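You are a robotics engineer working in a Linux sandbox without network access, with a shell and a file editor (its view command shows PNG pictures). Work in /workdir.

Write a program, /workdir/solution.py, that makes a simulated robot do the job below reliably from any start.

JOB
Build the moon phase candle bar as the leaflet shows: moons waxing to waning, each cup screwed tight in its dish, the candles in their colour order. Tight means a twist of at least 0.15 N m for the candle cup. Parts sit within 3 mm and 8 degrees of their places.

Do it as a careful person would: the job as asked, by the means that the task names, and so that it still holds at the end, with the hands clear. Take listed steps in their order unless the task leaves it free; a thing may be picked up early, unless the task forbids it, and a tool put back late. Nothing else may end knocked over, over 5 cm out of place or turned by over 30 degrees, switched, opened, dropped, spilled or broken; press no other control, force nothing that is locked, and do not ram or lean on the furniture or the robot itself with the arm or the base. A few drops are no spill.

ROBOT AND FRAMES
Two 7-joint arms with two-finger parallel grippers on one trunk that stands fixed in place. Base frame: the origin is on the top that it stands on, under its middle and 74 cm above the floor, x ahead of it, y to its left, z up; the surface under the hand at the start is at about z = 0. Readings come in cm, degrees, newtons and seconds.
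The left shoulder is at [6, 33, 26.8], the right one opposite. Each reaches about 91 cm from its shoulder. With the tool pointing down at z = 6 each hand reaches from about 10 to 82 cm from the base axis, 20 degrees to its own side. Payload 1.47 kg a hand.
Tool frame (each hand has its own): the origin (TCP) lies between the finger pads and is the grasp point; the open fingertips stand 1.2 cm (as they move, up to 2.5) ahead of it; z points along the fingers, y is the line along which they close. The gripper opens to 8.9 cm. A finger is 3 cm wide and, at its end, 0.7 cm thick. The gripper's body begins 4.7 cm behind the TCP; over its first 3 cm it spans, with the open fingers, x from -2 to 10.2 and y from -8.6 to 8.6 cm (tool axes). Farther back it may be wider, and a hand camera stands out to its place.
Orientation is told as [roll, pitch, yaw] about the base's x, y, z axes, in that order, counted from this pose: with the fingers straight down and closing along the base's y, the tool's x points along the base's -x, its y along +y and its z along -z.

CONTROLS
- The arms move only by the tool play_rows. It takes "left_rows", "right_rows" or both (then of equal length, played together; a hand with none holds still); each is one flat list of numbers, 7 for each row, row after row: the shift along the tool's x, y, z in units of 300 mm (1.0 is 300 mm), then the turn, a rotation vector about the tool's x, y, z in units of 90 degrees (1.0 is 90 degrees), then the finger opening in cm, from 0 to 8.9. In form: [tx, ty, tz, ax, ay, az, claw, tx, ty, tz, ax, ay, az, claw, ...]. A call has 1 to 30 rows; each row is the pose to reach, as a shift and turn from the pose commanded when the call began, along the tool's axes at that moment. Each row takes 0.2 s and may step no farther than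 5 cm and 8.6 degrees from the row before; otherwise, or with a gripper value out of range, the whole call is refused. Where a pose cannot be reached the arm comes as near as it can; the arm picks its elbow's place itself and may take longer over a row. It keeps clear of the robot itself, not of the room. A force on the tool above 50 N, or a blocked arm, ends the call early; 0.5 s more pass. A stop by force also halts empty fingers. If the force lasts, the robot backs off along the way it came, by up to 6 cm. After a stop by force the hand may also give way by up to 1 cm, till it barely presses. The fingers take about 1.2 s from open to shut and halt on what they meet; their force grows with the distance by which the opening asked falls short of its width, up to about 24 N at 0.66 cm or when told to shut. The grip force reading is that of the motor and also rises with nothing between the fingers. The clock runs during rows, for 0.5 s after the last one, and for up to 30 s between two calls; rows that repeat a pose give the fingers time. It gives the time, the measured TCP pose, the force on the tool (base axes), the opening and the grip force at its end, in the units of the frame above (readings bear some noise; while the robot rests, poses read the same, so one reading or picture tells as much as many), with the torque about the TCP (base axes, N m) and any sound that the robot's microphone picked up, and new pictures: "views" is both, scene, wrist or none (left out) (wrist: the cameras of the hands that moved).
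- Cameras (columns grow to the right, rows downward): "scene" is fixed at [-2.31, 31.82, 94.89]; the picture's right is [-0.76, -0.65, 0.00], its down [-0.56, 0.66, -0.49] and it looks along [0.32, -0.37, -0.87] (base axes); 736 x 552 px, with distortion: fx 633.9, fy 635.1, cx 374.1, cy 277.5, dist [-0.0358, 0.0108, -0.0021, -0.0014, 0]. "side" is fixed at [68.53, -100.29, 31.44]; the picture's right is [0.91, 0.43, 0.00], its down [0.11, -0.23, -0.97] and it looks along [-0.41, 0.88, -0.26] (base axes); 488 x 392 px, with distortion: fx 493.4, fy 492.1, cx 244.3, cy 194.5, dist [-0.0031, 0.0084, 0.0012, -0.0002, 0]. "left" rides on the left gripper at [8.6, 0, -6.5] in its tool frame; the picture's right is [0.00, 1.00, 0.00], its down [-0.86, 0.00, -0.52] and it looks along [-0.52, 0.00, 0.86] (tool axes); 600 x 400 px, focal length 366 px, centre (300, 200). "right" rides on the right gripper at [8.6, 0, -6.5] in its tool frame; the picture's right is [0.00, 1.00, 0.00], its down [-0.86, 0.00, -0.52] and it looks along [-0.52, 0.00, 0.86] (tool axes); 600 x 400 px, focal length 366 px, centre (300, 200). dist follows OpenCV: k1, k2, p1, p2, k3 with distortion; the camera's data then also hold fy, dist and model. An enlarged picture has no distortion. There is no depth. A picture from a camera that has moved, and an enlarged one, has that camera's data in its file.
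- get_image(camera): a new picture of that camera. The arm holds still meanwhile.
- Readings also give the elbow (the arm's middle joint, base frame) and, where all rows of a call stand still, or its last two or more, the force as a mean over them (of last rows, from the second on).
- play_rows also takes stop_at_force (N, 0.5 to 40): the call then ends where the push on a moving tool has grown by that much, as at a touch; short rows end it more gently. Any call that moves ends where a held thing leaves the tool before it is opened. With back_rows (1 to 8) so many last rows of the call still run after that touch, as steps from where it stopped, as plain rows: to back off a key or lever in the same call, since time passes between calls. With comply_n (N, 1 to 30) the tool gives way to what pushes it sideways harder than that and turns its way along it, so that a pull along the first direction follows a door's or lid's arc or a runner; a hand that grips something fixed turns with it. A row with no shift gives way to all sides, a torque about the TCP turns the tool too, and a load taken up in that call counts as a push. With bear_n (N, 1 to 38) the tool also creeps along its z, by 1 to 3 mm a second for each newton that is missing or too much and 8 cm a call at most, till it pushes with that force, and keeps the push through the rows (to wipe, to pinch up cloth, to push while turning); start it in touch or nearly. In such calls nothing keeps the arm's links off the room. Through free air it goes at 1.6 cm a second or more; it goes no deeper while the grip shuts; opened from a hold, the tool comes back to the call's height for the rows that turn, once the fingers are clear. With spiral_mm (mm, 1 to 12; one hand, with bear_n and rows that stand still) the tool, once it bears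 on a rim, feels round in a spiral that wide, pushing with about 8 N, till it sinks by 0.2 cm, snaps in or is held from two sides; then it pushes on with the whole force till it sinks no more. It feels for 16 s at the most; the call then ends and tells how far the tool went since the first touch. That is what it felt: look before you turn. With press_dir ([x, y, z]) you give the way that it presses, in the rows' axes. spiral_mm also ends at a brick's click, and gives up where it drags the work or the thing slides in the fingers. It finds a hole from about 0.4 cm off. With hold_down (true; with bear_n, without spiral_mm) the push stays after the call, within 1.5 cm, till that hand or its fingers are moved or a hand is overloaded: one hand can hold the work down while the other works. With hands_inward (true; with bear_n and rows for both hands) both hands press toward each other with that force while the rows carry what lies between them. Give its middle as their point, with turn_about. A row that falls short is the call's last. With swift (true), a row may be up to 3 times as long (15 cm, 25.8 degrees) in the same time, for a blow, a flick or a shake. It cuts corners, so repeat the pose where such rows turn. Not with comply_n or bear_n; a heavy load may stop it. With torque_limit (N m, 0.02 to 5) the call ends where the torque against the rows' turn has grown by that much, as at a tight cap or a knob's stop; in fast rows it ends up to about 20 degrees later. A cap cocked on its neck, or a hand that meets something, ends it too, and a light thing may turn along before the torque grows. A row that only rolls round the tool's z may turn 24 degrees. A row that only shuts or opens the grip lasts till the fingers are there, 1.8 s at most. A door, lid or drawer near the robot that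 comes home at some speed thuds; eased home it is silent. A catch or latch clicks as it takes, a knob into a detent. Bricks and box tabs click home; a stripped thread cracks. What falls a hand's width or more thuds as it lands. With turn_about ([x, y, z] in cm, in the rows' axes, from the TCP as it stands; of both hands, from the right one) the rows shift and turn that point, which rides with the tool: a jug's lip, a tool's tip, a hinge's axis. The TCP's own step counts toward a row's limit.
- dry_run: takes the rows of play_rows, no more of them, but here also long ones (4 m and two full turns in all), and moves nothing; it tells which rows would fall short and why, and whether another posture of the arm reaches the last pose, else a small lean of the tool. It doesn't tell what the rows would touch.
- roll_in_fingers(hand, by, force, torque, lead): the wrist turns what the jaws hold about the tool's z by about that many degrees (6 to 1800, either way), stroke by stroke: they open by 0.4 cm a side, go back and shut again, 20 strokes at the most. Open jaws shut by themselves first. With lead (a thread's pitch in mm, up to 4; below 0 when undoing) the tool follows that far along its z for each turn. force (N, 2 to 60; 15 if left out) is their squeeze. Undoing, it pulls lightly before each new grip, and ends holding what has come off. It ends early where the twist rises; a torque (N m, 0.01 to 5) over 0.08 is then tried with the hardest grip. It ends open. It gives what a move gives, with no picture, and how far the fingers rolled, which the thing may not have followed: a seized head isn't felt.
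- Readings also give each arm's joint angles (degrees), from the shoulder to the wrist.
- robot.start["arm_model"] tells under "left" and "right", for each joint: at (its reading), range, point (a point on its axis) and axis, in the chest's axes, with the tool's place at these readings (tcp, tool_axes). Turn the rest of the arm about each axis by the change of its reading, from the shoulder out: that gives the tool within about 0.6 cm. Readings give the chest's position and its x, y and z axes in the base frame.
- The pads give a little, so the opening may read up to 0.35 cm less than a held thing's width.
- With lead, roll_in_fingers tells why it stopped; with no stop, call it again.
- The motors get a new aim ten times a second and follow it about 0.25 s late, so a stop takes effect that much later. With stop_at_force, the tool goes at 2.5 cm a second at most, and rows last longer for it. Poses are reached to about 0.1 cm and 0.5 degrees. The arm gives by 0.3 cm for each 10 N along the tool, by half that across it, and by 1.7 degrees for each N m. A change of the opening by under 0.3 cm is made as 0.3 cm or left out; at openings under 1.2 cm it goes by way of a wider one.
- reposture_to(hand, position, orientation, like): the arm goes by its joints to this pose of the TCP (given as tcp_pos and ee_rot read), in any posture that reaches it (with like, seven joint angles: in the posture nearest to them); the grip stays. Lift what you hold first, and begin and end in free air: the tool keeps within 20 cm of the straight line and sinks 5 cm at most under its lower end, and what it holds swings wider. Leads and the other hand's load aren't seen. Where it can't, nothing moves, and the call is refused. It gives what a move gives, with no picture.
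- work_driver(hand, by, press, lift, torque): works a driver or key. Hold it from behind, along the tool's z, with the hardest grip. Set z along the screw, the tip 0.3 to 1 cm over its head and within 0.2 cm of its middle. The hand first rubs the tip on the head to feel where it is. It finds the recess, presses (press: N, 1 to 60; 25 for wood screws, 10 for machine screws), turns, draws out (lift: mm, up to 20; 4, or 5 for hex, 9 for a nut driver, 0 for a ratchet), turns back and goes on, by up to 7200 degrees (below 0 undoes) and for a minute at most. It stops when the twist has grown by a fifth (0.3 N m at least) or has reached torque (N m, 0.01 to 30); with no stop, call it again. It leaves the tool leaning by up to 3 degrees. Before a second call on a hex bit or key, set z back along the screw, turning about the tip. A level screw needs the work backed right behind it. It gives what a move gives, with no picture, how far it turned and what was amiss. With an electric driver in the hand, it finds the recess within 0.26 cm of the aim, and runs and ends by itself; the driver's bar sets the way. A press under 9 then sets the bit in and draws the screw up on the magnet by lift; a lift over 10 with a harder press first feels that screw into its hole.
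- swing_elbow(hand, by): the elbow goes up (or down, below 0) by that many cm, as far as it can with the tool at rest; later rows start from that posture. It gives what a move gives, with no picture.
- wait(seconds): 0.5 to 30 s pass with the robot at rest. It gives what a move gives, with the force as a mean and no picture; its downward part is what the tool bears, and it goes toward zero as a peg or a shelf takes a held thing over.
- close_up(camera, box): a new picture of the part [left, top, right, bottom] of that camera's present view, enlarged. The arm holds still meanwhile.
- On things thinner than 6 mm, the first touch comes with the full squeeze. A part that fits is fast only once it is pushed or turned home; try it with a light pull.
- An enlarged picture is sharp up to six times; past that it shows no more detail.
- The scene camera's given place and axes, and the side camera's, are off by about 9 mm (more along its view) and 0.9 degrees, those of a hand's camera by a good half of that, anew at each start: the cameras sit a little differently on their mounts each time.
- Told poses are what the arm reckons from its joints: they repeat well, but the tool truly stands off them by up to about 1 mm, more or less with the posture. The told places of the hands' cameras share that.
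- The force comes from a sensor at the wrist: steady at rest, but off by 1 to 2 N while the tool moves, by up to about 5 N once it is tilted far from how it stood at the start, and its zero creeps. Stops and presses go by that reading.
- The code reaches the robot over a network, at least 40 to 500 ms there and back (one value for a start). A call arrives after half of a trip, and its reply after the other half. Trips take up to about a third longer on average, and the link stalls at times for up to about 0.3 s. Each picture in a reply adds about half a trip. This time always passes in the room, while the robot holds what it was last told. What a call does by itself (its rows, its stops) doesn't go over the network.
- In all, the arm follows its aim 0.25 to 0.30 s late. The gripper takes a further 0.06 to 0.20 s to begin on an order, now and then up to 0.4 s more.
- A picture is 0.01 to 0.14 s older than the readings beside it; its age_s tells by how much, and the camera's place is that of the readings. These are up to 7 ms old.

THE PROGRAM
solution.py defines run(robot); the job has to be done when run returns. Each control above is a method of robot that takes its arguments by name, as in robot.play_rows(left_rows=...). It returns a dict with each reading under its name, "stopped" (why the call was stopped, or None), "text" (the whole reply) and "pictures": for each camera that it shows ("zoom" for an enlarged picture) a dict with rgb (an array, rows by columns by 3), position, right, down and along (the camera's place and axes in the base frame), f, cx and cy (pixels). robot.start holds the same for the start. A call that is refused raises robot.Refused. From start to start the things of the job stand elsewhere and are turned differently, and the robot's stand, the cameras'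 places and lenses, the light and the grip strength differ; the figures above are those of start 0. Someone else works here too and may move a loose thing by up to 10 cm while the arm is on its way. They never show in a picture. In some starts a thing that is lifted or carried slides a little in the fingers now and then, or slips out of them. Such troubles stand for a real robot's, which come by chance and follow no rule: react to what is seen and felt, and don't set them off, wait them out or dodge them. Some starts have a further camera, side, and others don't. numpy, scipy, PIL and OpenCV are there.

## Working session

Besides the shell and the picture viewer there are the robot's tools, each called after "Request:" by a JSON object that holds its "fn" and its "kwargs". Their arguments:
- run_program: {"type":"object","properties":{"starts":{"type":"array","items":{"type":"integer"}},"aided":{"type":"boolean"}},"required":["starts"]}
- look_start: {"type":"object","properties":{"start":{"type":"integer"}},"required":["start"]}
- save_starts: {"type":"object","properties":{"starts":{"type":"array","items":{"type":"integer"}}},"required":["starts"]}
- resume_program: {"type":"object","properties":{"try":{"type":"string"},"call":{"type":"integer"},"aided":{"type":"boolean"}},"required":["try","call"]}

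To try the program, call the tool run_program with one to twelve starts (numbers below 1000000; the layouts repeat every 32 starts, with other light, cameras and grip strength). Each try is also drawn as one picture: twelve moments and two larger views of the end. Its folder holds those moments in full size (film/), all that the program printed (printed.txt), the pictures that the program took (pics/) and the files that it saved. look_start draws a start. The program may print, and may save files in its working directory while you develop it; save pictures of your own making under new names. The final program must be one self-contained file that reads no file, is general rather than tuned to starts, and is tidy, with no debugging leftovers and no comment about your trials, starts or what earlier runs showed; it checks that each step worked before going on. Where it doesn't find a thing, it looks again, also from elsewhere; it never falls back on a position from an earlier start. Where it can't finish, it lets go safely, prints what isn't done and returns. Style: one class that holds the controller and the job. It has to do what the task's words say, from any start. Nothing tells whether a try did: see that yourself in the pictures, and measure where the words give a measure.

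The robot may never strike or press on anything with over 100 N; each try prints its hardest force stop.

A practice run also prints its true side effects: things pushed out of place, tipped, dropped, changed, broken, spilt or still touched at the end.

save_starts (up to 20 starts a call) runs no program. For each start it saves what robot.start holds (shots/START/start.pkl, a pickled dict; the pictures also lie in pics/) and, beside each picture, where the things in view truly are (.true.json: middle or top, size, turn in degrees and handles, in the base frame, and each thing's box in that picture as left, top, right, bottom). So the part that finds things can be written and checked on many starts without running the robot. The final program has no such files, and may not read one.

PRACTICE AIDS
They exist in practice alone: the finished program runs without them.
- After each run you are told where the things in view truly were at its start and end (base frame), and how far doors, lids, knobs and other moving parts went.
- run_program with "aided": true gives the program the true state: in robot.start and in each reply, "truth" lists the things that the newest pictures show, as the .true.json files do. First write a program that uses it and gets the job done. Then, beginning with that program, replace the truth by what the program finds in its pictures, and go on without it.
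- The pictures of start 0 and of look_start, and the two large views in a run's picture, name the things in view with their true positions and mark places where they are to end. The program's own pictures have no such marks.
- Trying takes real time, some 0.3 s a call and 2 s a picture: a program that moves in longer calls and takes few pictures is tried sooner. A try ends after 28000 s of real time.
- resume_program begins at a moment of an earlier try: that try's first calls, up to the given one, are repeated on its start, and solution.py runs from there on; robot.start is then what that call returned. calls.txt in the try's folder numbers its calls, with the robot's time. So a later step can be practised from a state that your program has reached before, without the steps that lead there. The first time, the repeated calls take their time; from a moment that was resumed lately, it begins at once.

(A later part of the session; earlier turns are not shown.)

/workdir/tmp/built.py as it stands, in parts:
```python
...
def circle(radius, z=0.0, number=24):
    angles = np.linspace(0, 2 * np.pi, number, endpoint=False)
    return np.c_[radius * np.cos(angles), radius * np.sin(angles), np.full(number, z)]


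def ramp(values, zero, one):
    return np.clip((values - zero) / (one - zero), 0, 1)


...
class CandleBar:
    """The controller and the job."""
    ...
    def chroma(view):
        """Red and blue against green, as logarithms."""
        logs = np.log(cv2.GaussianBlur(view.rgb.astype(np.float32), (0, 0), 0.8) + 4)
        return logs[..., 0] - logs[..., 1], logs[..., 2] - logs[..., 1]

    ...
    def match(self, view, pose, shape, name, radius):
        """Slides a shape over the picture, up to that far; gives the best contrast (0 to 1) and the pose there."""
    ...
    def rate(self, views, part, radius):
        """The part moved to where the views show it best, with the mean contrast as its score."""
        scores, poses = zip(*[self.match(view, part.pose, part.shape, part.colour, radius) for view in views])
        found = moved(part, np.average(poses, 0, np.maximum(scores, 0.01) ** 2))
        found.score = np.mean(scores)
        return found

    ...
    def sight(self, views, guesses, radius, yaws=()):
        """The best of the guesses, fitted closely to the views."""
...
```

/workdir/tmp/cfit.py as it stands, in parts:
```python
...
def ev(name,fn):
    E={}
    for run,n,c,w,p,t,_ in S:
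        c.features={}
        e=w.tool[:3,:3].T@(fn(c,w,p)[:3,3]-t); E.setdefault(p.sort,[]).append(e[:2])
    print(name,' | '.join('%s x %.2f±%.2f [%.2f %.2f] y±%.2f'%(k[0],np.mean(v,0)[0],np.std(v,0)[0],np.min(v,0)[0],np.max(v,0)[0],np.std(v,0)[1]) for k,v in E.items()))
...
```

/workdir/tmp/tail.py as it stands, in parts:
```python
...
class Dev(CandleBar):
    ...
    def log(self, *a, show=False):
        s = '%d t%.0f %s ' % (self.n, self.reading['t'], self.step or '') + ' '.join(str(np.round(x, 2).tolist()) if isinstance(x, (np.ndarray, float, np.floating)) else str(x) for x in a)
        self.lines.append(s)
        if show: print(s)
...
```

```bash
cd /workdir && cat > tmp/ins.py <<'EOF'
import glob,re,os,collections,numpy as np
H=collections.defaultdict(list)
for f in sorted(glob.glob('/workdir/runs/0[234]*_start*/log.txt')):
    L=open(f).read().split('\n'); name=f.split('/')[-2]
    for i,l in enumerate(L):
        m=re.match(r'(\d+) t\d+ (\w+?)(\d) lower ([-\d.]+)',l)
        if not m: continue
        seq=[]
        for k in L[i+1:i+9]:
            if ' press ' in k: seq.append(re.sub(r'.* press ','',k).replace("'spiral_mm': ",'s'))
            elif 'spiral text' in k: seq.append('went'+k.split('touch:')[-1][:24])
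            elif 'stopped' in k or 'sound' in k: continue
            else: break
        res=next((re.sub(r'.* (shows|SETBACK|lower|take|\[.fingers)',r'\1',k)[:40] for k in L[i+1:i+16] if re.search(r' (shows|SETBACK|lower|take) |fingers rolled',k)),'')
        h=float(m.group(4)); H[m.group(2)].append(h)
        if m.group(2)!='cup' and h>0.3: print(name,m.group(1),m.group(2)+m.group(3),h,' '.join(seq).replace(', ',','),'->',res)
for k,v in H.items(): print(k,len(v),np.round(np.percentile(v,[0,5,25,50,75,90,95,100]),2))
EOF
python tmp/ins.py
```

```text
021_start0 74 moon0 0.91  -> lower 0.89 F [0.1, -0.3, 0.3]
021_start0 77 moon0 0.89  -> lower 0.92 F [-0.1, -0.6, 0.6]
021_start0 80 moon0 0.92  -> lower 1.04 F [0.8, -0.2, 0.3]
021_start0 83 moon0 1.04  -> lower 0.98 F [0.3, 0.1, 0.1]
021_start0 86 moon0 0.98  -> lower 1.02 F [-0.3, -0.3, 0.1]
021_start0 89 moon0 1.02  -> lower 0.98 F [0.1, -0.3, 0.3]
021_start0 92 moon0 0.98  -> lower 0.98 F [0.3, -0.9, 0.2]
021_start0 95 moon0 0.98  -> lower 1.1 F [0.1, 0.0, -0.1]
021_start0 98 moon0 1.1  -> lower 1.09 F [0.9, -0.2, 0.1]
021_start0 101 moon0 1.09  -> lower 1.03 F [0.8, 0.0, 0.3]
021_start0 104 moon0 1.03  -> lower 1.04 F [0.2, 0.3, 0.3]
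021_start0 107 moon0 1.04  -> lower 1.03 F [0.1, 0.5, 0.2]
021_start0 110 moon0 1.03  -> SETBACK the moon does not go into its pl
025_start0 74 moon0 0.87  -> take left moon half cost 0.45 tilt 0.0 q
025_start0 112 moon2 0.83  -> take left moon full cost 0.44 tilt 0.0 q
025_start0 132 moon3 0.77  -> take right moon gibbous cost 1.42 tilt 0
025_start0 256 moon4 0.88  -> take right moon half cost 0.12 tilt 0.0 
025_start0 326 moon5 0.86  -> take right moon half cost 0.56 tilt 0.0 
025_start0 375 moon5 0.87  -> take right moon crescent cost 0.04 tilt 
025_start0 396 moon6 0.9  -> take right moon crescent cost 0.04 tilt 
025_start1 74 moon0 1.17  -> take left moon half cost 0.04 tilt 0.0 q
025_start1 94 moon1 0.94  -> take left moon gibbous cost 1.64 tilt 0.
025_start1 115 moon2 1.32  -> take left moon full cost 0.45 tilt 0.0 q
025_start1 135 moon3 1.1  -> take right moon gibbous cost 1.35 tilt 0
025_start1 174 moon5 0.82  -> take right moon crescent cost 0.63 tilt 
025_start1 193 moon6 1.11  -> lower 1.13 F [0.5, 0.2, 0.2]
025_start1 200 moon6 1.13  -> lower 1.14 F [0.1, 0.4, -0.1]
025_start1 207 moon6 1.14  -> SETBACK the moon does not go into its pl
025_start1 256 moon6 0.89  -> take left dish None cost 1.57 tilt -20.0
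025_start1 294 dish1 1.13  -> take left dish None cost 1.18 tilt -20.0
025_start1 328 dish3 1.06  -> take left cup None cost 0.74 tilt 0.0 q 
025_start10 74 moon0 0.97  -> take left moon half cost 0.59 tilt 0.0 q
025_start10 94 moon1 0.92  -> take left moon gibbous cost 1.41 tilt 0.
025_start10 115 moon2 1.15  -> take left moon full cost 0.43 tilt 0.0 q
025_start10 135 moon3 0.94  -> take right moon gibbous cost 2.89 tilt -
025_start10 157 moon4 0.89  -> take right moon half cost 1.59 tilt -20.
025_start10 177 moon5 0.86  -> take right moon crescent cost 0.35 tilt 
025_start10 324 dish2 1.11  -> take right dish None cost 1.11 tilt -20.
025_start10 343 dish3 1.08  -> take right cup None cost 3.26 tilt -45.0
025_start11 123 moon0 0.84  -> take left moon crescent cost 4.65 tilt 0
025_start11 172 moon0 0.89  -> take left moon half cost 0.15 tilt 0.0 q
025_start11 210 moon2 0.81  -> take left moon full cost 0.32 tilt 0.0 q
025_start11 230 moon3 0.91  -> take right moon gibbous cost 1.35 tilt 0
025_start11 252 moon4 0.88  -> take right moon half cost 0.56 tilt 0.0 
025_start11 275 moon5 1.26  -> take right moon crescent cost 0.7 tilt 0
025_start11 294 moon6 0.85  -> take left dish None cost 2.67 tilt -20.0
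025_start2 127 moon0 0.87  -> take right moon crescent cost 1.68 tilt 
025_start2 174 moon0 0.9  -> take right moon half cost 1.11 tilt -20.
025_start2 213 moon2 1.14  -> take left moon full cost 1.09 tilt 0.0 q
025_start2 233 moon3 0.89  -> SETBACK no moon for this place is in sig
025_start2 285 moon4 0.91  -> take right moon half cost 5.28 tilt 0.0 
025_start2 304 moon5 1.24  -> take left moon crescent cost 1.81 tilt 0
025_start2 324 moon6 0.89  -> take right dish None cost 1.66 tilt -20.
025_start2 343 dish0 1.15  -> take right dish None cost 3.05 tilt 0.0 
025_start3 79 moon0 0.92  -> take right moon half cost 2.1 tilt -20.0
025_start3 99 moon1 0.81  -> take right moon gibbous cost 1.18 tilt -
025_start3 122 moon2 0.93  -> take left moon full cost 1.76 tilt 0.0 q
025_start3 144 moon3 0.47  -> take left moon gibbous cost 3.02 tilt 0.
025_start3 179 moon5 0.84  -> take right moon crescent cost 2.2 tilt 2
025_start3 201 moon6 0.84  -> take right dish None cost 1.9 tilt 0.0 q
025_start4 74 moon0 0.85  -> take left moon half cost 1.15 tilt -20.0
025_start4 94 moon1 0.94  -> take left moon gibbous cost 3.32 tilt -2
025_start4 115 moon2 0.89  -> take left moon full cost 0.44 tilt 0.0 q
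025_start4 153 moon4 0.85  -> take left moon half cost 0.24 tilt 0.0 q
025_start4 172 moon5 0.83  -> take left moon crescent cost 0.6 tilt 0.
025_start4 191 moon6 0.81  -> take left dish None cost 1.2 tilt -20.0 
025_start4 227 dish1 1.09  -> take left dish None cost 1.11 tilt -20.0
025_start4 261 dish3 0.99  -> take left cup None cost 3.13 tilt -35.0 
025_start5 74 moon0 0.93  -> take left moon half cost 0.28 tilt 0.0 q
025_start5 94 moon1 0.9  -> take left moon gibbous cost 1.5 tilt 0.0
025_start5 115 moon2 0.88  -> take left moon full cost 0.44 tilt 0.0 q
025_start5 136 moon3 0.84  -> take right moon gibbous cost 1.12 tilt 0
025_start5 175 moon5 0.89  -> take right moon crescent cost 1.59 tilt 
025_start5 194 moon6 0.93  -> take left dish None cost 2.44 tilt 0.0 q
025_start5 320 dish1 1.08  -> take right dish None cost 4.31 tilt -38.
025_start5 339 dish2 1.19  -> take right dish None cost 1.11 tilt -20.
025_start5 358 dish3 1.1  -> take left cup None cost 0.11 tilt -35.0 
025_start6 74 moon0 0.87  -> take left moon half cost 0.49 tilt 0.0 q
025_start6 113 moon2 0.95  -> take left moon full cost 0.44 tilt 0.0 q
025_start6 133 moon3 0.99  -> take right moon gibbous cost 3.19 tilt -
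025_start6 157 moon4 0.91  -> take right moon half cost 2.23 tilt -20.
025_start6 201 moon6 0.91  -> take left dish None cost 2.23 tilt 0.0 q
025_start6 322 dish1 1.08  -> take right dish None cost 5.5 tilt 20.0 
025_start7 76 moon0 0.86  -> take left moon half cost 0.36 tilt 0.0 q
025_start7 96 moon1 0.51  -> take left moon gibbous cost 1.47 tilt 0.
025_start7 115 moon2 0.88  -> take left moon full cost 0.48 tilt 0.0 q
025_start7 231 moon3 0.9  -> take right moon gibbous cost 0.11 tilt 0
025_start7 253 moon4 0.83  -> take right moon half cost 0.56 tilt 0.0 
025_start7 273 moon5 0.91  -> take right moon crescent cost 0.28 tilt 
025_start8 78 moon0 1.41  -> take left moon half cost 0.17 tilt 0.0 q
025_start8 158 moon4 1.12  -> take right moon half cost 0.3 tilt 0.0 q
025_start8 180 moon5 0.91  -> take right moon crescent cost 0.3 tilt 0
025_start8 200 moon6 1.36  -> take right moon crescent cost 0.31 tilt 
025_start8 247 moon6 0.91  -> take right moon crescent cost 0.3 tilt 0
025_start8 397 dish0 0.31  -> take right dish None cost 0.0 tilt 0.0 q
025_start8 413 dish1 1.07  -> take right dish None cost 3.1 tilt -38.0
025_start9 76 moon0 0.91  -> take left moon half cost 0.39 tilt 0.0 q
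025_start9 96 moon1 0.85  -> take left moon gibbous cost 1.57 tilt 0.
025_start9 135 moon3 0.88  -> take right moon gibbous cost 1.07 tilt 0
025_start9 158 moon4 0.82  -> take right moon half cost 0.48 tilt 0.0 
025_start9 213 dish0 2.09  -> lower 2.14 F [-0.4, -1.0, -0.3]
025_start9 218 dish0 2.14  -> take left dish None cost 2.55 tilt 0.0 q
025_start9 310 dish1 1.04  -> take right dish None cost 2.87 tilt -38.
025_start9 346 dish3 1.11  -> take left cup None cost 0.04 tilt 0.0 q 
030_start17 83 moon3 0.68 {} 0.67 off [-0.03,-0.04] {s3} 0.65 off [-0.46,0.45] -> shows ('moon', 3) [0.87]
031_start11 82 moon3 0.92 {} 0.9 off [0.04,0.04] went [-0.08,0.11,-0.87]', {s3} 0.03 off [-0.03,0.17] -> shows ('moon', 3) [0.88]
031_start11 104 dish0 1.15 {} 0.3 off [-0.04,0.08] -> shows ('dish', 0) [0.92]
031_start11 474 candle3 1.3 {} 0.02 off [0.08,0.06] -> shows ('candle', 3) [0.88]
031_start12 80 moon3 0.83 {} 0.81 off [0.05,-0.05] -> shows ('moon', 3) [0.87]
031_start12 98 dish0 0.4 {} 0.08 off [0.04,-0.02] -> shows ('dish', 0) [0.81]
031_start12 482 candle0 1.53 {} 1.47 off [0.09,0.11] went [-0.23,-0.06,-0.19]'] {s3} -0.2 off [-0.2,-0.03] -> shows ('candle', 0) [0.76]
031_start12 504 candle3 1.22 {} -0.04 off [0.02,-0.05] -> shows ('candle', 3) [0.91]
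031_start13 81 moon3 0.93 {} 0.91 off [0.04,0.04] went [-0.07,0.21,-0.87]', {s3} -0.01 off [-0.03,0.27] -> shows ('moon', 3) [0.82]
031_start13 124 dish3 0.44 {} 0.0 off [-0.04,0.02] -> shows ('dish', 3) [0.87]
031_start14 82 moon3 0.82 {} -0.03 off [0.09,0.01] -> shows ('moon', 3) [0.85]
031_start14 123 dish3 1.01 {} -0.01 off [-0.02,0.02] -> shows ('dish', 3) [0.74]
031_start14 275 candle3 1.29 {} 0.3 off [-0.01,-0.0] -> shows ('candle', 3) [0.91]
031_start15 82 moon3 0.48 {} 0.48 off [0.07,-0.1] -> shows ('moon', 3) [0.88]
031_start15 124 dish3 1.15 {} 1.08 off [0.03,-0.07] went [-0.04,-0.16,-1.08]',{s3} -0.0 off [-0.04,-0.25] -> shows ('dish', 3) [0.79]
031_start15 356 candle0 1.32 {} 0.01 off [-0.01,0.06] -> shows ('candle', 0) [0.68]
031_start16 83 moon3 0.79 {} -0.04 off [0.02,0.0] -> shows ('moon', 3) [0.87]
031_start16 105 dish0 1.12 {} 0.27 off [0.0,-0.01] -> shows ('dish', 0) [0.9]
031_start16 124 dish3 1.1 {} 0.05 off [0.01,-0.04] -> shows ('dish', 3) [0.82]
031_start16 346 candle0 1.56 {} 1.08 off [0.02,0.02] -> shows ('candle', 0) [0.66]
031_start18 83 moon3 0.92 {} 0.15 off [0.09,0.07] -> shows ('moon', 3) [0.86]
031_start18 103 dish0 1.1 {} 0.26 off [-0.06,-0.04] -> shows ('dish', 0) [0.89]
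031_start18 123 dish3 1.05 {} 0.01 off [0.05,-0.01] -> shows ('dish', 3) [0.82]
031_start19 82 moon3 0.84 {} -0.01 off [-0.01,-0.05] -> shows ('moon', 3) [0.86]
031_start19 104 dish0 1.07 {} 0.03 off [-0.03,0.01] -> shows ('dish', 0) [0.81]
031_start19 193 dish3 1.21 {} 1.18 off [-0.02,-0.04] went [-0.23,0.18,-0.35]', {s3} 0.82 off [-0.27,0.12] -> shows ('dish', 3) [0.13]
031_start20 82 moon3 0.92 {} 0.0 off [0.05,0.03] -> shows ('moon', 3) [0.9]
031_start20 103 dish0 1.05 {} 0.04 off [0.02,-0.04] -> shows ('dish', 0) [0.82]
031_start20 123 dish3 1.14 {} 0.42 off [-0.0,-0.05] -> shows ('dish', 3) [0.84]
031_start20 288 candle3 1.37 {} 0.27 off [0.02,-0.03] -> shows ('candle', 3) [0.89]
031_start21 121 dish0 0.96 {} -0.07 off [0.02,0.02] -> shows ('dish', 0) [0.83]
032_start32 81 moon0 0.92 {} 0.9 off [0.05,-0.01] went [-0.07,0.16,-0.92]', {s3} -0.02 off [-0.01,0.18] -> shows ('moon', 0) [0.84]
032_start32 102 moon1 0.9 {} 0.85 off [-0.02,-0.07] went [-0.11,0.12,-0.82]', {s3} 0.02 off [-0.14,0.06] -> shows ('moon', 1) [0.88]
032_start32 125 moon2 0.99 {} 0.97 off [0.05,0.0] went [0.04,0.18,-0.95]',' {s3} 0.02 off [0.13,0.2] -> shows ('moon', 2) [0.85]
032_start32 172 moon4 0.86 {} -0.01 off [0.05,0.02] -> shows ('moon', 4) [0.91]
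032_start32 194 moon5 0.85 {} -0.01 off [-0.01,-0.04] -> shows ('moon', 5) [0.9]
032_start32 235 dish0 1.21 {} 1.11 off [-0.03,0.07] went [-0.07,-0.08,-1.08]',{s3} 0.06 off [-0.12,-0.01] -> shows ('dish', 0) [0.69]
032_start32 259 dish1 1.11 {} 1.06 off [-0.06,0.04] went [-0.09,-0.05,-1.08]',{s3} -0.02 off [-0.14,-0.0] -> shows ('dish', 1) [0.69]
032_start32 283 dish2 1.07 {} 0.11 off [-0.05,-0.02] -> shows ('dish', 2) [0.69]
032_start32 305 dish3 1.15 {} 0.36 off [0.16,-0.08] -> shows ('dish', 3) [0.84]
032_start32 597 candle0 1.3 {} 0.15 off [0.01,0.03] -> shows ('candle', 0) [0.76]
032_start32 617 candle1 1.4 {} 0.05 off [0.05,-0.01] -> shows ('candle', 1) [0.7]
032_start32 637 candle2 1.51 {} 0.86 off [0.04,-0.02] -> shows ('candle', 2) [0.77]
032_start33 102 moon1 0.87 {} 0.83 off [-0.02,-0.07] went [-0.2,0.06,-0.86]',' {s3} -0.02 off [-0.21,-0.02] -> shows ('moon', 1) [0.78]
032_start33 125 moon2 0.84 {} -0.05 off [0.03,-0.01] -> shows ('moon', 2) [0.84]
032_start33 146 moon3 0.83 {} -0.02 off [0.01,-0.03] -> shows ('moon', 3) [0.82]
032_start33 209 moon6 0.88 {} 0.86 off [0.0,0.03] went [-0.11,-0.14,-0.89]',{s3} -0.04 off [-0.1,-0.11] -> shows ('moon', 6) [0.87]
032_start33 251 dish1 1.05 {} 0.0 off [-0.09,-0.03] -> shows ('dish', 1) [0.65]
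032_start33 292 dish3 1.19 {} 0.25 off [-0.04,-0.0] -> shows ('dish', 3) [0.64]
032_start34 92 moon0 0.93 {} 0.88 off [0.06,0.04] went [-0.11,-0.01,-0.87]',{s3} 0.01 off [-0.06,0.02] -> shows ('moon', 0) [0.88]
032_start34 118 moon1 0.92 {} 0.89 off [0.04,-0.05] went [0.02,-0.05,-0.86]', {s3} 0.04 off [0.08,-0.1] -> shows ('moon', 1) [0.85]
032_start34 141 moon2 0.92 {} 0.88 off [0.04,-0.01] went [0.02,-0.07,-0.86]', {s3} -0.0 off [0.07,-0.07] -> shows ('moon', 2) [0.82]
032_start34 167 moon3 0.93 {} 0.92 off [0.03,-0.01] went [-0.03,0.09,-0.87]', {s3} 0.02 off [0.01,0.07] -> shows ('moon', 3) [0.85]
032_start34 209 moon5 0.76 {} -0.08 off [0.01,-0.05] -> shows ('moon', 5) [0.85]
032_start34 230 moon6 0.94 {} 0.92 off [0.0,0.03] went [-0.04,0.08,-0.89]', {s3} 0.03 off [-0.05,0.1] -> shows ('moon', 6) [0.75]
032_start34 252 dish0 0.99 {} 0.26 off [-0.01,0.06] -> shows ('dish', 0) [0.88]
032_start34 279 dish1 1.16 {} 0.41 off [-0.06,-0.02] -> shows ('dish', 1) [0.68]
032_start34 297 dish2 1.1 {} 0.11 off [-0.05,0.02] -> shows ('dish', 2) [0.79]
032_start34 321 dish3 1.22 {} 1.18 off [0.08,0.01] went [-0.2,0.04,-1.29]',' {s3} -0.1 off [-0.11,0.05] -> shows ('dish', 3) [0.77]
032_start34 796 candle0 1.53 {} 0.93 off [-0.0,-0.01] -> shows ('candle', 0) [0.88]
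032_start34 850 candle3 1.54 {} 1.1 off [0.05,-0.01] -> shows ('candle', 3) [0.9]
032_start35 93 moon0 1.39 {} 1.22 off [-0.01,-0.15] went [0.03,-0.09,-0.8]',' {s3} 0.41 off [0.03,-0.23] -> shows ('moon', 0) [0.92]
032_start35 116 moon1 0.86 {} 0.84 off [0.03,0.01] went [0.08,-0.08,-0.86]', {s3} -0.0 off [0.1,-0.07] -> shows ('moon', 1) [0.85]
032_start35 206 moon2 0.82 {} 0.12 off [0.07,0.02] -> shows ('moon', 2) [0.83]
032_start35 271 moon5 0.93 {} 0.15 off [-0.02,-0.06] -> shows ('moon', 5) [0.89]
032_start35 297 moon6 0.95 {} 0.9 off [0.11,0.1] went [-0.24,-0.81,-0.01]'] {s3} 0.01 off [-0.11,-0.72] -> shows ('moon', 6) [0.86]
032_start35 388 dish2 1.15 {} 0.19 off [-0.02,-0.03] -> shows ('dish', 2) [0.88]
032_start35 443 dish3 1.18 {} 0.08 off [0.03,0.01] -> shows ('dish', 3) [0.43]
032_start35 941 candle2 1.47 {} 0.38 off [0.04,0.0] -> shows ('candle', 2) [0.8]
032_start36 84 moon0 0.79 {} -0.03 off [0.1,0.04] -> shows ('moon', 0) [0.8]
032_start36 105 moon1 0.94 {} 0.91 off [0.05,0.01] went [-0.15,0.08,-0.9]',' {s3} 0.02 off [-0.1,0.12] -> shows ('moon', 1) [0.77]
032_start36 128 moon2 0.89 {} 0.85 off [0.05,-0.06] went [-0.16,0.07,-0.89]', {s3} -0.06 off [-0.11,0.01] -> shows ('moon', 2) [0.84]
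032_start36 150 moon3 0.83 {} -0.03 off [0.08,0.01] -> shows ('moon', 3) [0.79]
032_start36 171 moon4 0.85 {} -0.02 off [0.04,-0.08] -> shows ('moon', 4) [0.87]
032_start36 191 moon5 0.92 {} 0.89 off [0.08,-0.04] went [0.0,0.18,-0.89]','s {s3} 0.0 off [0.09,0.15] -> shows ('moon', 5) [0.81]
032_start36 212 moon6 0.86 {} 0.56 off [0.04,0.01] -> shows ('moon', 6) [0.8]
032_start36 233 dish0 1.06 {} 0.0 off [-0.07,0.02] -> shows ('dish', 0) [0.82]
032_start36 270 dish2 0.97 {} -0.05 off [-0.02,-0.01] -> shows ('dish', 2) [0.68]
032_start36 606 candle2 1.46 {} 0.3 off [0.01,-0.03] -> shows ('candle', 2) [0.68]
032_start36 625 candle3 1.31 {} 0.04 off [0.03,-0.12] -> shows ('candle', 3) [0.83]
032_start37 80 moon0 0.88 {} 0.84 off [0.04,-0.01] went [-0.06,0.04,-0.86]', {s3} -0.02 off [-0.02,0.03] -> shows ('moon', 0) [0.84]
< truncated lines 186-291 >
...n3 0.82 {} -0.04 off [0.05,-0.08] -> shows ('moon', 3) [0.83]
036_start79 173 moon4 0.98 {} 0.94 off [0.04,0.01] went [-0.08,-0.16,-0.92]',{s3} 0.0 off [-0.03,-0.17] -> shows ('moon', 4) [0.88]
036_start79 216 moon6 0.92 {} 0.9 off [0.04,0.02] went [-0.17,-0.09,-0.87]',{s3} 0.01 off [-0.12,-0.08] -> shows ('moon', 6) [0.85]
036_start79 262 dish1 1.02 {} -0.02 off [-0.05,0.04] -> shows ('dish', 1) [0.7]
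036_start79 280 dish2 1.11 {} 0.05 off [0.03,-0.02] -> shows ('dish', 2) [0.45]
036_start79 303 dish3 1.1 {} 0.04 off [-0.0,0.01] -> shows ('dish', 3) [0.69]
036_start79 509 candle0 1.33 {} 0.18 off [-0.03,-0.01] -> shows ('candle', 0) [0.69]
036_start79 529 candle1 1.29 {} -0.0 off [-0.02,-0.05] -> shows ('candle', 1) [0.73]
036_start79 549 candle2 1.39 {} 0.42 off [0.02,0.01] -> shows ('candle', 2) [0.8]
036_start79 567 candle3 1.5 {} 0.54 off [-0.01,-0.01] -> shows ('candle', 3) [0.86]
036_start80 104 moon1 1.13 {} 0.34 off [0.08,0.0] -> shows ('moon', 1) [0.85]
036_start80 127 moon2 0.92 {} 0.9 off [0.05,-0.0] went [-0.13,0.1,-0.87]',' {s3} 0.05 off [-0.09,0.1] -> shows ('moon', 2) [0.86]
036_start80 150 moon3 1.68 {} 0.83 off [-0.03,-0.08] went [-0.44,0.54,-0.1]'] {s3} 0.61 off [-0.47,0.51] -> shows ('moon', 3) [0.83]
036_start80 174 moon4 1.2 {} 0.74 off [0.05,-0.01] went [-0.03,0.0,0.01]','s {s3} 0.35 off [0.04,-0.02] -> shows ('moon', 4) [0.82]
036_start80 198 moon5 0.9 {} 0.69 off [0.07,0.01] -> shows ('moon', 5) [0.89]
036_start80 218 moon6 0.84 {} 0.8 off [0.01,0.06] went [-0.01,-0.55,-0.12]'] {s3} -0.19 off [0.02,-0.5] -> shows ('moon', 6) [0.83]
036_start80 263 dish1 1.21 {} 1.14 off [0.02,-0.1] went [0.2,0.34,-1.32]','s {s3} -0.17 off [0.2,0.24] -> shows ('dish', 1) [0.78]
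036_start80 305 dish3 1.17 {} 1.08 off [-0.03,-0.06] went [-0.03,0.12,-1.07]', {s3} 0.02 off [-0.07,0.08] -> shows ('dish', 3) [0.71]
036_start81 82 moon0 0.94 {} 0.91 off [0.07,-0.0] went [-0.24,0.15,-0.93]', {s3} -0.03 off [-0.17,0.13] -> shows ('moon', 0) [0.79]
036_start81 103 moon1 0.88 {} 0.86 off [0.03,-0.01] went [-0.07,0.03,-0.85]', {s3} -0.01 off [-0.03,0.04] -> shows ('moon', 1) [0.81]
036_start81 126 moon2 0.87 {} 0.84 off [0.03,-0.0] went [-0.05,0.03,-0.87]', {s3} -0.05 off [-0.01,0.03] -> shows ('moon', 2) [0.81]
036_start81 172 moon4 0.82 {} -0.03 off [0.03,0.02] -> shows ('moon', 4) [0.86]
036_start81 196 moon5 0.89 {} 0.24 off [0.04,-0.08] -> shows ('moon', 5) [0.77]
036_start81 219 moon6 0.84 {} 0.83 off [0.05,0.01] went [-0.2,0.04,-0.86]',' {s3} -0.03 off [-0.15,0.06] -> shows ('moon', 6) [0.87]
036_start81 260 dish1 0.98 {} -0.0 off [0.0,0.02] -> shows ('dish', 1) [0.68]
036_start81 308 dish3 1.13 {} 1.03 off [-0.06,0.01] went [-0.04,-0.06,-1.05]',{s3} -0.01 off [-0.11,-0.04] -> shows ('dish', 3) [0.63]
036_start81 590 candle1 1.36 {} 0.3 off [-0.04,-0.01] -> shows ('candle', 1) [0.69]
036_start81 610 candle2 1.37 {} 0.08 off [-0.05,-0.03] -> shows ('candle', 2) [0.74]
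036_start81 629 candle3 1.51 {} 1.51 off [0.1,0.08] went [-0.11,-0.09,-1.52]',{s3} -0.02 off [0.0,-0.04] -> shows ('candle', 3) [0.8]
036_start82 81 moon0 0.93 {} 0.91 off [0.13,0.02] went [-0.16,0.13,-0.91]', {s3} -0.01 off [-0.03,0.15] -> shows ('moon', 0) [0.86]
036_start82 103 moon1 1.25 {} 0.41 off [0.09,0.14] -> shows ('moon', 1) [0.91]
036_start82 125 moon2 1.35 {} 1.33 off [0.09,0.06] went [-0.12,0.16,-0.88]', {s3} 0.46 off [-0.02,0.2] -> shows ('moon', 2) [0.76]
036_start82 149 moon3 0.94 {} 0.93 off [0.04,0.01] went [-0.14,0.11,-0.91]', {s3} 0.02 off [-0.09,0.13] -> shows ('moon', 3) [0.83]
036_start82 174 moon4 0.88 {} 0.86 off [0.04,-0.09] went [-0.04,0.02,-0.86]', {s3} 0.0 off [0.0,-0.08] -> shows ('moon', 4) [0.86]
036_start82 196 moon5 0.85 {} -0.01 off [0.12,0.02] -> shows ('moon', 5) [0.81]
036_start82 218 moon6 0.89 {} 0.86 off [0.08,-0.02] went [0.02,-0.01,-0.85]', {s3} 0.0 off [0.1,-0.04] -> shows ('moon', 6) [0.81]
036_start82 241 dish0 1.08 {} 0.04 off [0.0,0.05] -> shows ('dish', 0) [0.82]
036_start82 664 candle1 1.33 {} 0.08 off [-0.04,0.02] -> shows ('candle', 1) [0.65]
036_start82 684 candle2 1.32 {} 0.02 off [-0.04,-0.02] -> shows ('candle', 2) [0.81]
041_start64 80 moon0 0.93 {} 0.88 off [0.08,0.07] went [0.1,0.14,-0.89]','s {s3} -0.01 off [0.17,0.2] -> shows ('moon', 0) [0.86]
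041_start64 168 moon4 0.84 {} -0.02 off [-0.02,0.05] -> shows ('moon', 4) [0.85]
041_start64 190 moon5 0.92 {} 0.14 off [-0.01,-0.03] -> shows ('moon', 5) [0.88]
041_start64 211 moon6 0.88 {} 0.85 off [0.0,0.04] went [-0.11,-0.05,-0.86]',{s3} 0.02 off [-0.11,-0.05] -> shows ('moon', 6) [0.86]
041_start64 233 dish0 1.04 {} 0.01 off [-0.02,0.06] -> shows ('dish', 0) [0.83]
041_start64 256 dish1 1.06 {} 0.05 off [-0.02,-0.02] -> shows ('dish', 1) [0.73]
041_start64 597 candle0 1.3 {} -0.01 off [-0.04,0.07] -> shows ('candle', 0) [0.82]
041_start64 617 candle1 1.22 {} -0.04 off [-0.02,0.04] -> shows ('candle', 1) [0.7]
041_start64 637 candle2 1.47 {} 0.36 off [-0.02,-0.02] -> shows ('candle', 2) [0.83]
041_start64 656 candle3 1.38 {} 0.61 off [0.06,0.04] -> shows ('candle', 3) [0.93]
041_start65 102 moon1 0.87 {} 0.44 off [-0.03,-0.01] -> shows ('moon', 1) [0.86]
041_start65 124 moon2 0.87 {} 0.0 off [0.08,-0.01] -> shows ('moon', 2) [0.8]
041_start65 145 moon3 0.94 {} 0.04 off [-0.0,0.08] -> shows ('moon', 3) [0.8]
041_start65 169 moon4 0.84 {} 0.0 off [0.04,0.08] -> shows ('moon', 4) [0.85]
041_start65 190 moon5 0.87 {} 0.02 off [0.06,0.05] -> shows ('moon', 5) [0.88]
041_start65 288 dish0 1.18 {} 1.02 off [0.15,0.01] went [-0.35,-0.01,-1.16]',{s3} -0.1 off [-0.2,0.04] -> shows ('dish', 0) [0.83]
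041_start65 310 dish1 1.09 {} 0.03 off [-0.08,0.02] -> shows ('dish', 1) [0.74]
041_start65 351 dish3 1.05 {} 1.0 off [-0.07,0.02] went [0.1,-0.42,-0.04]'] {s3} -0.08 off [0.04,-0.43] -> shows ('dish', 3) [0.84]
041_start65 784 candle2 1.34 {} 0.15 off [-0.01,-0.02] -> shows ('candle', 2) [0.82]
041_start65 802 candle3 1.48 {} 0.23 off [-0.04,-0.01] -> shows ('candle', 3) [0.89]
041_start66 92 moon0 1.28 {} 1.27 off [0.07,0.01] went [0.02,-0.29,-0.98]', {s3} 0.3 off [0.08,-0.25] -> shows ('moon', 0) [0.85]
041_start66 118 moon1 0.83 {} -0.01 off [0.05,-0.04] -> shows ('moon', 1) [0.81]
041_start66 140 moon2 0.89 {} 0.86 off [0.01,0.02] went [0.03,-0.14,-0.87]', {s3} -0.03 off [0.04,-0.1] -> shows ('moon', 2) [0.78]
041_start66 166 moon3 0.94 {} 0.92 off [0.06,-0.04] went [0.12,0.19,-0.91]',' {s3} 0.0 off [0.18,0.13] -> shows ('moon', 3) [0.88]
041_start66 189 moon4 0.93 {} 0.91 off [0.07,-0.03] went [0.06,0.16,-0.89]',' {s3} 0.04 off [0.12,0.15] -> shows ('moon', 4) [0.77]
041_start66 210 moon5 0.89 {} 0.86 off [0.04,-0.05] went [-0.05,0.09,-0.88]', {s3} -0.02 off [-0.02,0.05] -> shows ('moon', 5) [0.87]
041_start66 232 moon6 0.88 {} 0.87 off [0.03,-0.0] went [0.03,0.07,-0.88]',' {s3} 0.0 off [0.05,0.08] -> shows ('moon', 6) [0.8]
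041_start66 254 dish0 1.18 {} 1.17 off [0.06,-0.04] went [-0.33,-0.06,-1.19]',{s3} -0.04 off [-0.26,-0.08] -> shows ('dish', 0) [0.85]
041_start66 282 dish1 0.85 {} -0.01 off [0.05,0.08] -> shows ('dish', 1) [0.77]
041_start66 300 dish2 0.41 {} 0.02 off [0.0,0.09] -> shows ('dish', 2) [0.81]
041_start68 81 moon0 0.92 {} 0.6 off [0.05,0.06] -> shows ('moon', 0) [0.77]
041_start68 102 moon1 1.08 {} 0.21 off [0.0,0.01] -> shows ('moon', 1) [0.7]
041_start68 124 moon2 1.1 {} 1.09 off [0.11,-0.02] went [-0.22,0.29,-1.1]',' {s3} -0.01 off [-0.11,0.25] -> shows ('moon', 2) [0.82]
041_start68 146 moon3 1.09 {} 0.58 off [-0.1,-0.01] -> shows ('moon', 3) [0.79]
041_start68 167 moon4 0.94 {} 0.88 off [0.07,0.03] went [-0.14,0.04,-0.86]', {s3} 0.01 off [-0.06,0.03] -> shows ('moon', 4) [0.86]
041_start68 188 moon5 0.95 {} 0.94 off [0.11,-0.08] went [-0.07,0.12,-0.94]', {s3} 0.02 off [0.02,0.04] -> shows ('moon', 5) [0.8]
041_start68 209 moon6 0.92 {} 0.58 off [0.03,-0.0] -> shows ('moon', 6) [0.79]
041_start68 249 dish1 1.09 {} 0.06 off [0.0,-0.01] -> shows ('dish', 1) [0.65]
041_start68 267 dish2 1.12 {} 0.09 off [-0.05,0.01] -> shows ('dish', 2) [0.67]
041_start68 678 candle0 1.5 {} 1.35 off [0.0,0.01] went [-0.09,-0.05,-1.32]',{s3} 0.02 off [-0.12,-0.04] -> shows ('candle', 0) [0.91]
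041_start68 698 candle1 1.45 {} 0.55 off [-0.04,-0.01] -> shows ('candle', 1) [0.58]
041_start68 716 candle2 1.36 {} 0.02 off [-0.0,0.03] -> shows ('candle', 2) [0.71]
041_start68 735 candle3 1.31 {} -0.0 off [0.0,-0.01] -> shows ('candle', 3) [0.82]
041_start69 80 moon0 0.81 {} -0.02 off [0.06,-0.02] -> shows ('moon', 0) [0.84]
041_start69 101 moon1 1.32 {} 1.24 off [0.13,0.11] went [-0.12,0.23,-0.91]', {s3} 0.31 off [-0.01,0.33] -> shows ('moon', 1) [0.85]
041_start69 124 moon2 0.88 {} 0.84 off [0.03,0.02] went [-0.09,0.15,-0.84]', {s3} -0.01 off [-0.04,0.19] -> shows ('moon', 2) [0.81]
041_start69 147 moon3 0.88 {} 0.0 off [0.05,-0.01] -> shows ('moon', 3) [0.82]
041_start69 173 moon4 1.09 {} 1.01 off [0.07,-0.07] went [-0.05,-0.27,-0.93]',{s3} 0.08 off [0.02,-0.33] -> shows ('moon', 4) [0.89]
041_start69 194 moon5 1.01 {} 0.75 off [0.14,-0.05] went [-0.72,-0.32,-0.01]'] {s3} 0.06 off [-0.56,-0.41] -> shows ('moon', 5) [0.79]
041_start69 216 moon6 1.1 {} 1.03 off [0.11,-0.11] went [-0.04,-0.07,-0.89]',{s3} 0.12 off [0.09,-0.22] -> shows ('moon', 6) [0.78]
041_start69 252 dish0 1.09 {} 0.19 off [0.05,0.08] -> shows ('dish', 0) [0.76]
041_start69 294 dish2 1.15 {} 1.11 off [-0.06,0.04] went [0.36,-0.34,-1.3]',' {s3} -0.19 off [0.32,-0.32] -> shows ('dish', 2) [0.73]
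041_start69 316 dish3 1.15 {} 1.08 off [0.08,-0.05] went [-0.08,-0.11,-1.11]',{s3} -0.06 off [-0.0,-0.16] -> shows ('dish', 3) [0.81]
041_start69 602 candle1 1.33 {} 0.31 off [0.01,0.08] -> shows ('candle', 1) [0.68]
041_start69 621 candle2 1.46 {} 0.82 off [0.12,-0.0] -> shows ('candle', 2) [0.88]
041_start78 86 moon0 0.99 {} 0.96 off [0.07,0.04] went [0.19,0.05,-0.92]',' {s3} 0.02 off [0.27,0.07] -> shows ('moon', 0) [0.87]
041_start78 108 moon1 0.86 {} 0.83 off [0.02,-0.03] went [-0.03,0.04,-0.85]', {s3} -0.02 off [-0.0,0.01] -> shows ('moon', 1) [0.88]
041_start78 131 moon2 0.99 {} 0.96 off [-0.01,0.03] went [0.05,0.04,-0.9]','s {s3} 0.04 off [0.05,0.09] -> shows ('moon', 2) [0.82]
041_start78 155 moon3 0.95 {} 0.9 off [0.07,0.04] went [-0.05,0.19,-0.85]', {s3} 0.02 off [0.01,0.23] -> shows ('moon', 3) [0.82]
041_start78 224 moon6 0.82 {} -0.0 off [0.08,-0.04] -> shows ('moon', 6) [0.8]
041_start78 263 dish1 1.06 {} 1.04 off [0.03,0.0] went [0.01,-0.07,-1.05]', {s3} -0.02 off [0.03,-0.09] -> shows ('dish', 1) [0.73]
041_start78 316 dish3 1.27 {} 1.19 off [0.01,0.06] went [0.07,-0.25,-1.16]', {s3} 0.02 off [0.09,-0.18] -> shows ('dish', 3) [0.8]
041_start78 1037 candle3 1.5 {} 0.76 off [-0.05,-0.02] -> shows ('candle', 3) [0.9]
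041_start83 83 moon0 0.82 {} 0.81 off [0.01,-0.07] went [-0.09,0.11,-0.89]', {s3} -0.07 off [-0.07,0.03] -> shows ('moon', 0) [0.91]
041_start83 106 moon1 0.89 {} 0.86 off [0.01,-0.01] went [-0.32,0.51,0.07]',' {s3} 0.06 off [-0.29,0.51] -> shows ('moon', 1) [0.9]
041_start83 131 moon2 0.89 {} 0.05 off [-0.02,-0.0] -> shows ('moon', 2) [0.77]
041_start83 179 moon4 0.89 {} 0.84 off [-0.03,0.02] went [-0.01,-0.05,0.01]', {s3} -0.02 off [-0.03,-0.06] -> shows ('moon', 4) [0.85]
041_start83 201 moon5 0.86 {} 0.13 off [0.09,-0.01] -> shows ('moon', 5) [0.81]
041_start83 290 dish2 1.06 {} 0.5 off [-0.01,-0.06] -> shows ('dish', 2) [0.79]
041_start83 311 dish3 1.15 {} 0.46 off [-0.04,-0.0] -> shows ('dish', 3) [0.77]
041_start83 684 candle1 1.45 {} 0.56 off [-0.01,0.02] -> shows ('candle', 1) [0.59]
041_start83 703 candle2 1.25 {} 0.56 off [-0.07,0.02] -> shows ('candle', 2) [0.49]
041_start83 723 candle3 1.43 {} 0.52 off [-0.04,-0.02] -> shows ('candle', 3) [0.66]
041_start84 84 moon0 0.91 {} 0.51 off [0.03,0.04] -> shows ('moon', 0) [0.85]
041_start84 105 moon1 0.9 {} 0.88 off [0.04,-0.0] went [-0.06,0.08,-0.86]', {s3} 0.02 off [-0.04,0.1] -> shows ('moon', 1) [0.81]
041_start84 148 moon3 0.87 {} 0.03 off [0.07,-0.02] -> shows ('moon', 3) [0.8]
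041_start84 198 moon5 0.88 {} 0.04 off [0.02,0.03] -> shows ('moon', 5) [0.87]
041_start84 218 moon6 0.87 {} 0.85 off [0.06,0.06] went [-0.16,0.01,-0.86]', {s3} -0.04 off [-0.11,0.05] -> shows ('moon', 6) [0.8]
041_start84 239 dish0 1.09 {} 0.14 off [-0.04,-0.01] -> shows ('dish', 0) [0.7]
041_start84 262 dish1 1.07 {} 0.03 off [-0.0,-0.02] -> shows ('dish', 1) [0.75]
041_start84 286 dish2 1.12 {} 0.56 off [0.01,0.03] -> shows ('dish', 2) [0.78]
041_start84 307 dish3 1.03 {} 0.05 off [-0.03,0.02] -> shows ('dish', 3) [0.86]
041_start84 602 candle0 1.3 {} 0.03 off [0.02,0.08] -> shows ('candle', 0) [0.78]
041_start84 622 candle1 1.27 {} -0.03 off [0.03,0.08] -> shows ('candle', 1) [0.7]
041_start84 641 candle2 1.5 {} 0.3 off [0.03,0.06] -> shows ('candle', 2) [0.73]
041_start84 659 candle3 1.55 {} 1.54 off [0.15,0.06] went [-0.4,-0.07,-1.76]', {s3} -0.21 off [-0.25,0.0] -> shows ('candle', 3) [0.84]
041_start85 81 moon0 0.85 {} 0.0 off [0.05,0.01] -> shows ('moon', 0) [0.86]
041_start85 102 moon1 0.86 {} 0.83 off [0.02,0.0] went [-0.16,0.12,-0.88]', {s3} -0.06 off [-0.15,0.11] -> shows ('moon', 1) [0.84]
041_start85 125 moon2 0.85 {} 0.85 off [0.0,-0.06] went [-0.17,0.16,-0.87]', {s3} 0.0 off [-0.16,0.1] -> shows ('moon', 2) [0.84]
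041_start85 172 moon4 0.88 {} 0.38 off [-0.0,-0.02] -> shows ('moon', 4) [0.89]
041_start85 215 moon6 0.85 {} 0.03 off [0.07,0.0] -> shows ('moon', 6) [0.81]
041_start85 249 dish0 0.49 {} 0.0 off [0.13,-0.0] -> shows ('dish', 0) [0.81]
041_start85 313 dish3 1.05 {} 0.0 off [-0.0,-0.0] -> shows ('dish', 3) [0.85]
041_start85 644 candle2 1.58 {} 1.58 off [0.08,0.08] went [-0.02,0.27,-0.13]'] {s3} 1.44 off [0.05,0.33] -> shows ('candle', 2) [0.0]
041_start85 1097 candle3 1.33 {} 0.68 off [-0.05,-0.01] -> shows ('candle', 3) [0.84]
041_start99 91 moon0 0.89 {} 0.84 off [-0.01,-0.02] went [-0.03,-0.05,-0.85]',{s3} -0.0 off [-0.03,-0.09] -> shows ('moon', 0) [0.89]
041_start99 114 moon1 0.94 {} 0.92 off [0.02,-0.01] went [-0.03,-0.1,-0.9]',' {s3} 0.03 off [-0.04,-0.11] -> shows ('moon', 1) [0.79]
041_start99 140 moon2 0.85 {} 0.01 off [0.03,0.05] -> shows ('moon', 2) [0.81]
041_start99 186 moon4 0.98 {} 0.96 off [-0.0,-0.02] went [-0.17,0.21,-0.97]', {s3} 0.01 off [-0.16,0.18] -> shows ('moon', 4) [0.86]
041_start99 207 moon5 0.45 {} -0.04 off [0.01,-0.09] -> shows ('moon', 5) [0.89]
041_start99 233 moon6 0.88 {} 0.01 off [-0.01,0.03] -> shows ('moon', 6) [0.86]
041_start99 339 dish1 1.23 {} 1.22 off [0.1,0.01] went [-0.25,-0.06,-1.2]', {s3} 0.02 off [-0.17,-0.02] -> shows ('dish', 1) [0.72]
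041_start99 398 dish3 1.07 {} 0.03 off [0.02,-0.04] -> shows ('dish', 3) [0.79]
041_start99 733 candle0 1.29 {} 0.37 off [0.02,-0.07] -> shows ('candle', 0) [0.88]
041_start99 787 candle3 1.48 {} 0.73 off [-0.01,0.02] -> shows ('candle', 3) [0.91]
moon 327 [-0.06 -0.01  0.82  0.88  0.93  1.04  1.15  1.68]
dish 187 [-0.09 -0.02  0.02  0.99  1.1   1.15  1.2   2.14]
cup 390 [-0.5  -0.22 -0.08 -0.    0.05  0.45  0.49  2.91]
candle 131 [-0.29 -0.02  0.02  0.24  1.37  1.5   1.53  1.65]
```

```bash
cd /workdir && cat > tmp/cfit2.py <<'EOF'
__name__='x'
exec(open('/workdir/tmp/cfit.py').read())
for low,sh,top,r in ((6,9.2,10,.2),(6,9.1,9.9,.2),(6,9.2,9.8,.2),(6,9.0,9.8,.2),(6,9.2,10,.1)):
    H=[np.vstack([circle(.65,low),circle(.65,sh),circle(r,top)])]
    ev('%s %s %s'%(sh,top,r),lambda c,w,p:c.match(w,c.sight([w],[p],1.5).pose,H,p.colour,.8)[1])
EOF
python tmp/cfit2.py; grep -n CANDLE_TIP src/*.py | cut -c1-120
```

```text
9.2 10 0.2 g x 0.09±0.06 [-0.00 0.24] y±0.08 | y x 0.10±0.07 [0.00 0.30] y±0.09 | r x 0.09±0.09 [-0.15 0.31] y±0.06 | b x -0.01±0.10 [-0.18 0.19] y±0.06
9.1 9.9 0.2 g x 0.01±0.06 [-0.10 0.19] y±0.08 | y x 0.03±0.06 [-0.08 0.20] y±0.08 | r x 0.00±0.09 [-0.25 0.20] y±0.06 | b x -0.11±0.10 [-0.32 0.07] y±0.06
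9.2 9.8 0.2 g x 0.04±0.06 [-0.13 0.19] y±0.08 | y x 0.06±0.08 [-0.12 0.25] y±0.08 | r x 0.04±0.10 [-0.20 0.26] y±0.07 | b x -0.08±0.12 [-0.39 0.13] y±0.06
9.0 9.8 0.2 g x -0.07±0.06 [-0.19 0.09] y±0.08 | y x -0.05±0.07 [-0.20 0.15] y±0.09 | r x -0.07±0.09 [-0.30 0.15] y±0.06 | b x -0.19±0.11 [-0.46 0.02] y±0.06
9.2 10 0.1 g x 0.05±0.06 [-0.06 0.22] y±0.08 | y x 0.07±0.07 [-0.12 0.25] y±0.08 | r x 0.04±0.10 [-0.20 0.26] y±0.07 | b x -0.07±0.11 [-0.32 0.13] y±0.06
src/a_head.py:152:CANDLE_TIP = np.vstack([circle(0.65, 9.2), circle(0.2, 10)])
src/a_head.py:153:SHAPES = {'dish': [DISH_RIM], 'cup': [cylinder(1.2, -1.55, 1.55)], 'candle': [np.vstack([circle(0.65, 
```

```bash
cd /workdir && cat > tmp/cfit2.py <<'EOF'
__name__='x'
exec(open('/workdir/tmp/cfit.py').read())
S=[s for s in S if s[4].sort in ('red','blue')]
base=CandleBar.feature
for r,b in (((.3,.8),(.08,.35)),((.25,.55),(.06,.25)),((.2,.45),(.05,.2)),((.15,.4),(.04,.15)),((.2,.7),(.0,.3))):
    def feat(self,view,name):
        red, blue = np.array(self.chroma(view)) - view.arm.table_colour[:, None, None]
        return (ramp(red,*r) if name=='red' else ramp(blue,*b)).astype(np.float32)
    CandleBar.feature=feat
    ev('%s %s'%(r,b),lambda c,w,p:c.sight([w],[p],1.5).pose)
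    print('   score',np.round(np.percentile([c.rate([w],p,1.5).score for _,_,c,w,p,_,_ in S],[0,10,50]),2))
EOF
python tmp/cfit2.py
```

```text
(0.3, 0.8) (0.08, 0.35) r x -0.07±0.15 [-0.55 0.15] y±0.09 | b x -0.08±0.09 [-0.25 0.07] y±0.07
   score [0.69 0.74 0.8 ]
(0.25, 0.55) (0.06, 0.25) r x -0.07±0.12 [-0.45 0.16] y±0.08 | b x -0.10±0.09 [-0.25 0.07] y±0.06
   score [0.77 0.82 0.85]
(0.2, 0.45) (0.05, 0.2) r x -0.08±0.12 [-0.41 0.15] y±0.07 | b x -0.12±0.09 [-0.27 0.06] y±0.06
   score [0.81 0.85 0.87]
(0.15, 0.4) (0.04, 0.15) r x -0.09±0.12 [-0.44 0.15] y±0.07 | b x -0.12±0.09 [-0.27 0.06] y±0.06
   score [0.82 0.85 0.89]
(0.2, 0.7) (0.0, 0.3) r x -0.08±0.12 [-0.41 0.14] y±0.08 | b x -0.12±0.10 [-0.37 0.06] y±0.06
   score [0.74 0.79 0.84]
```

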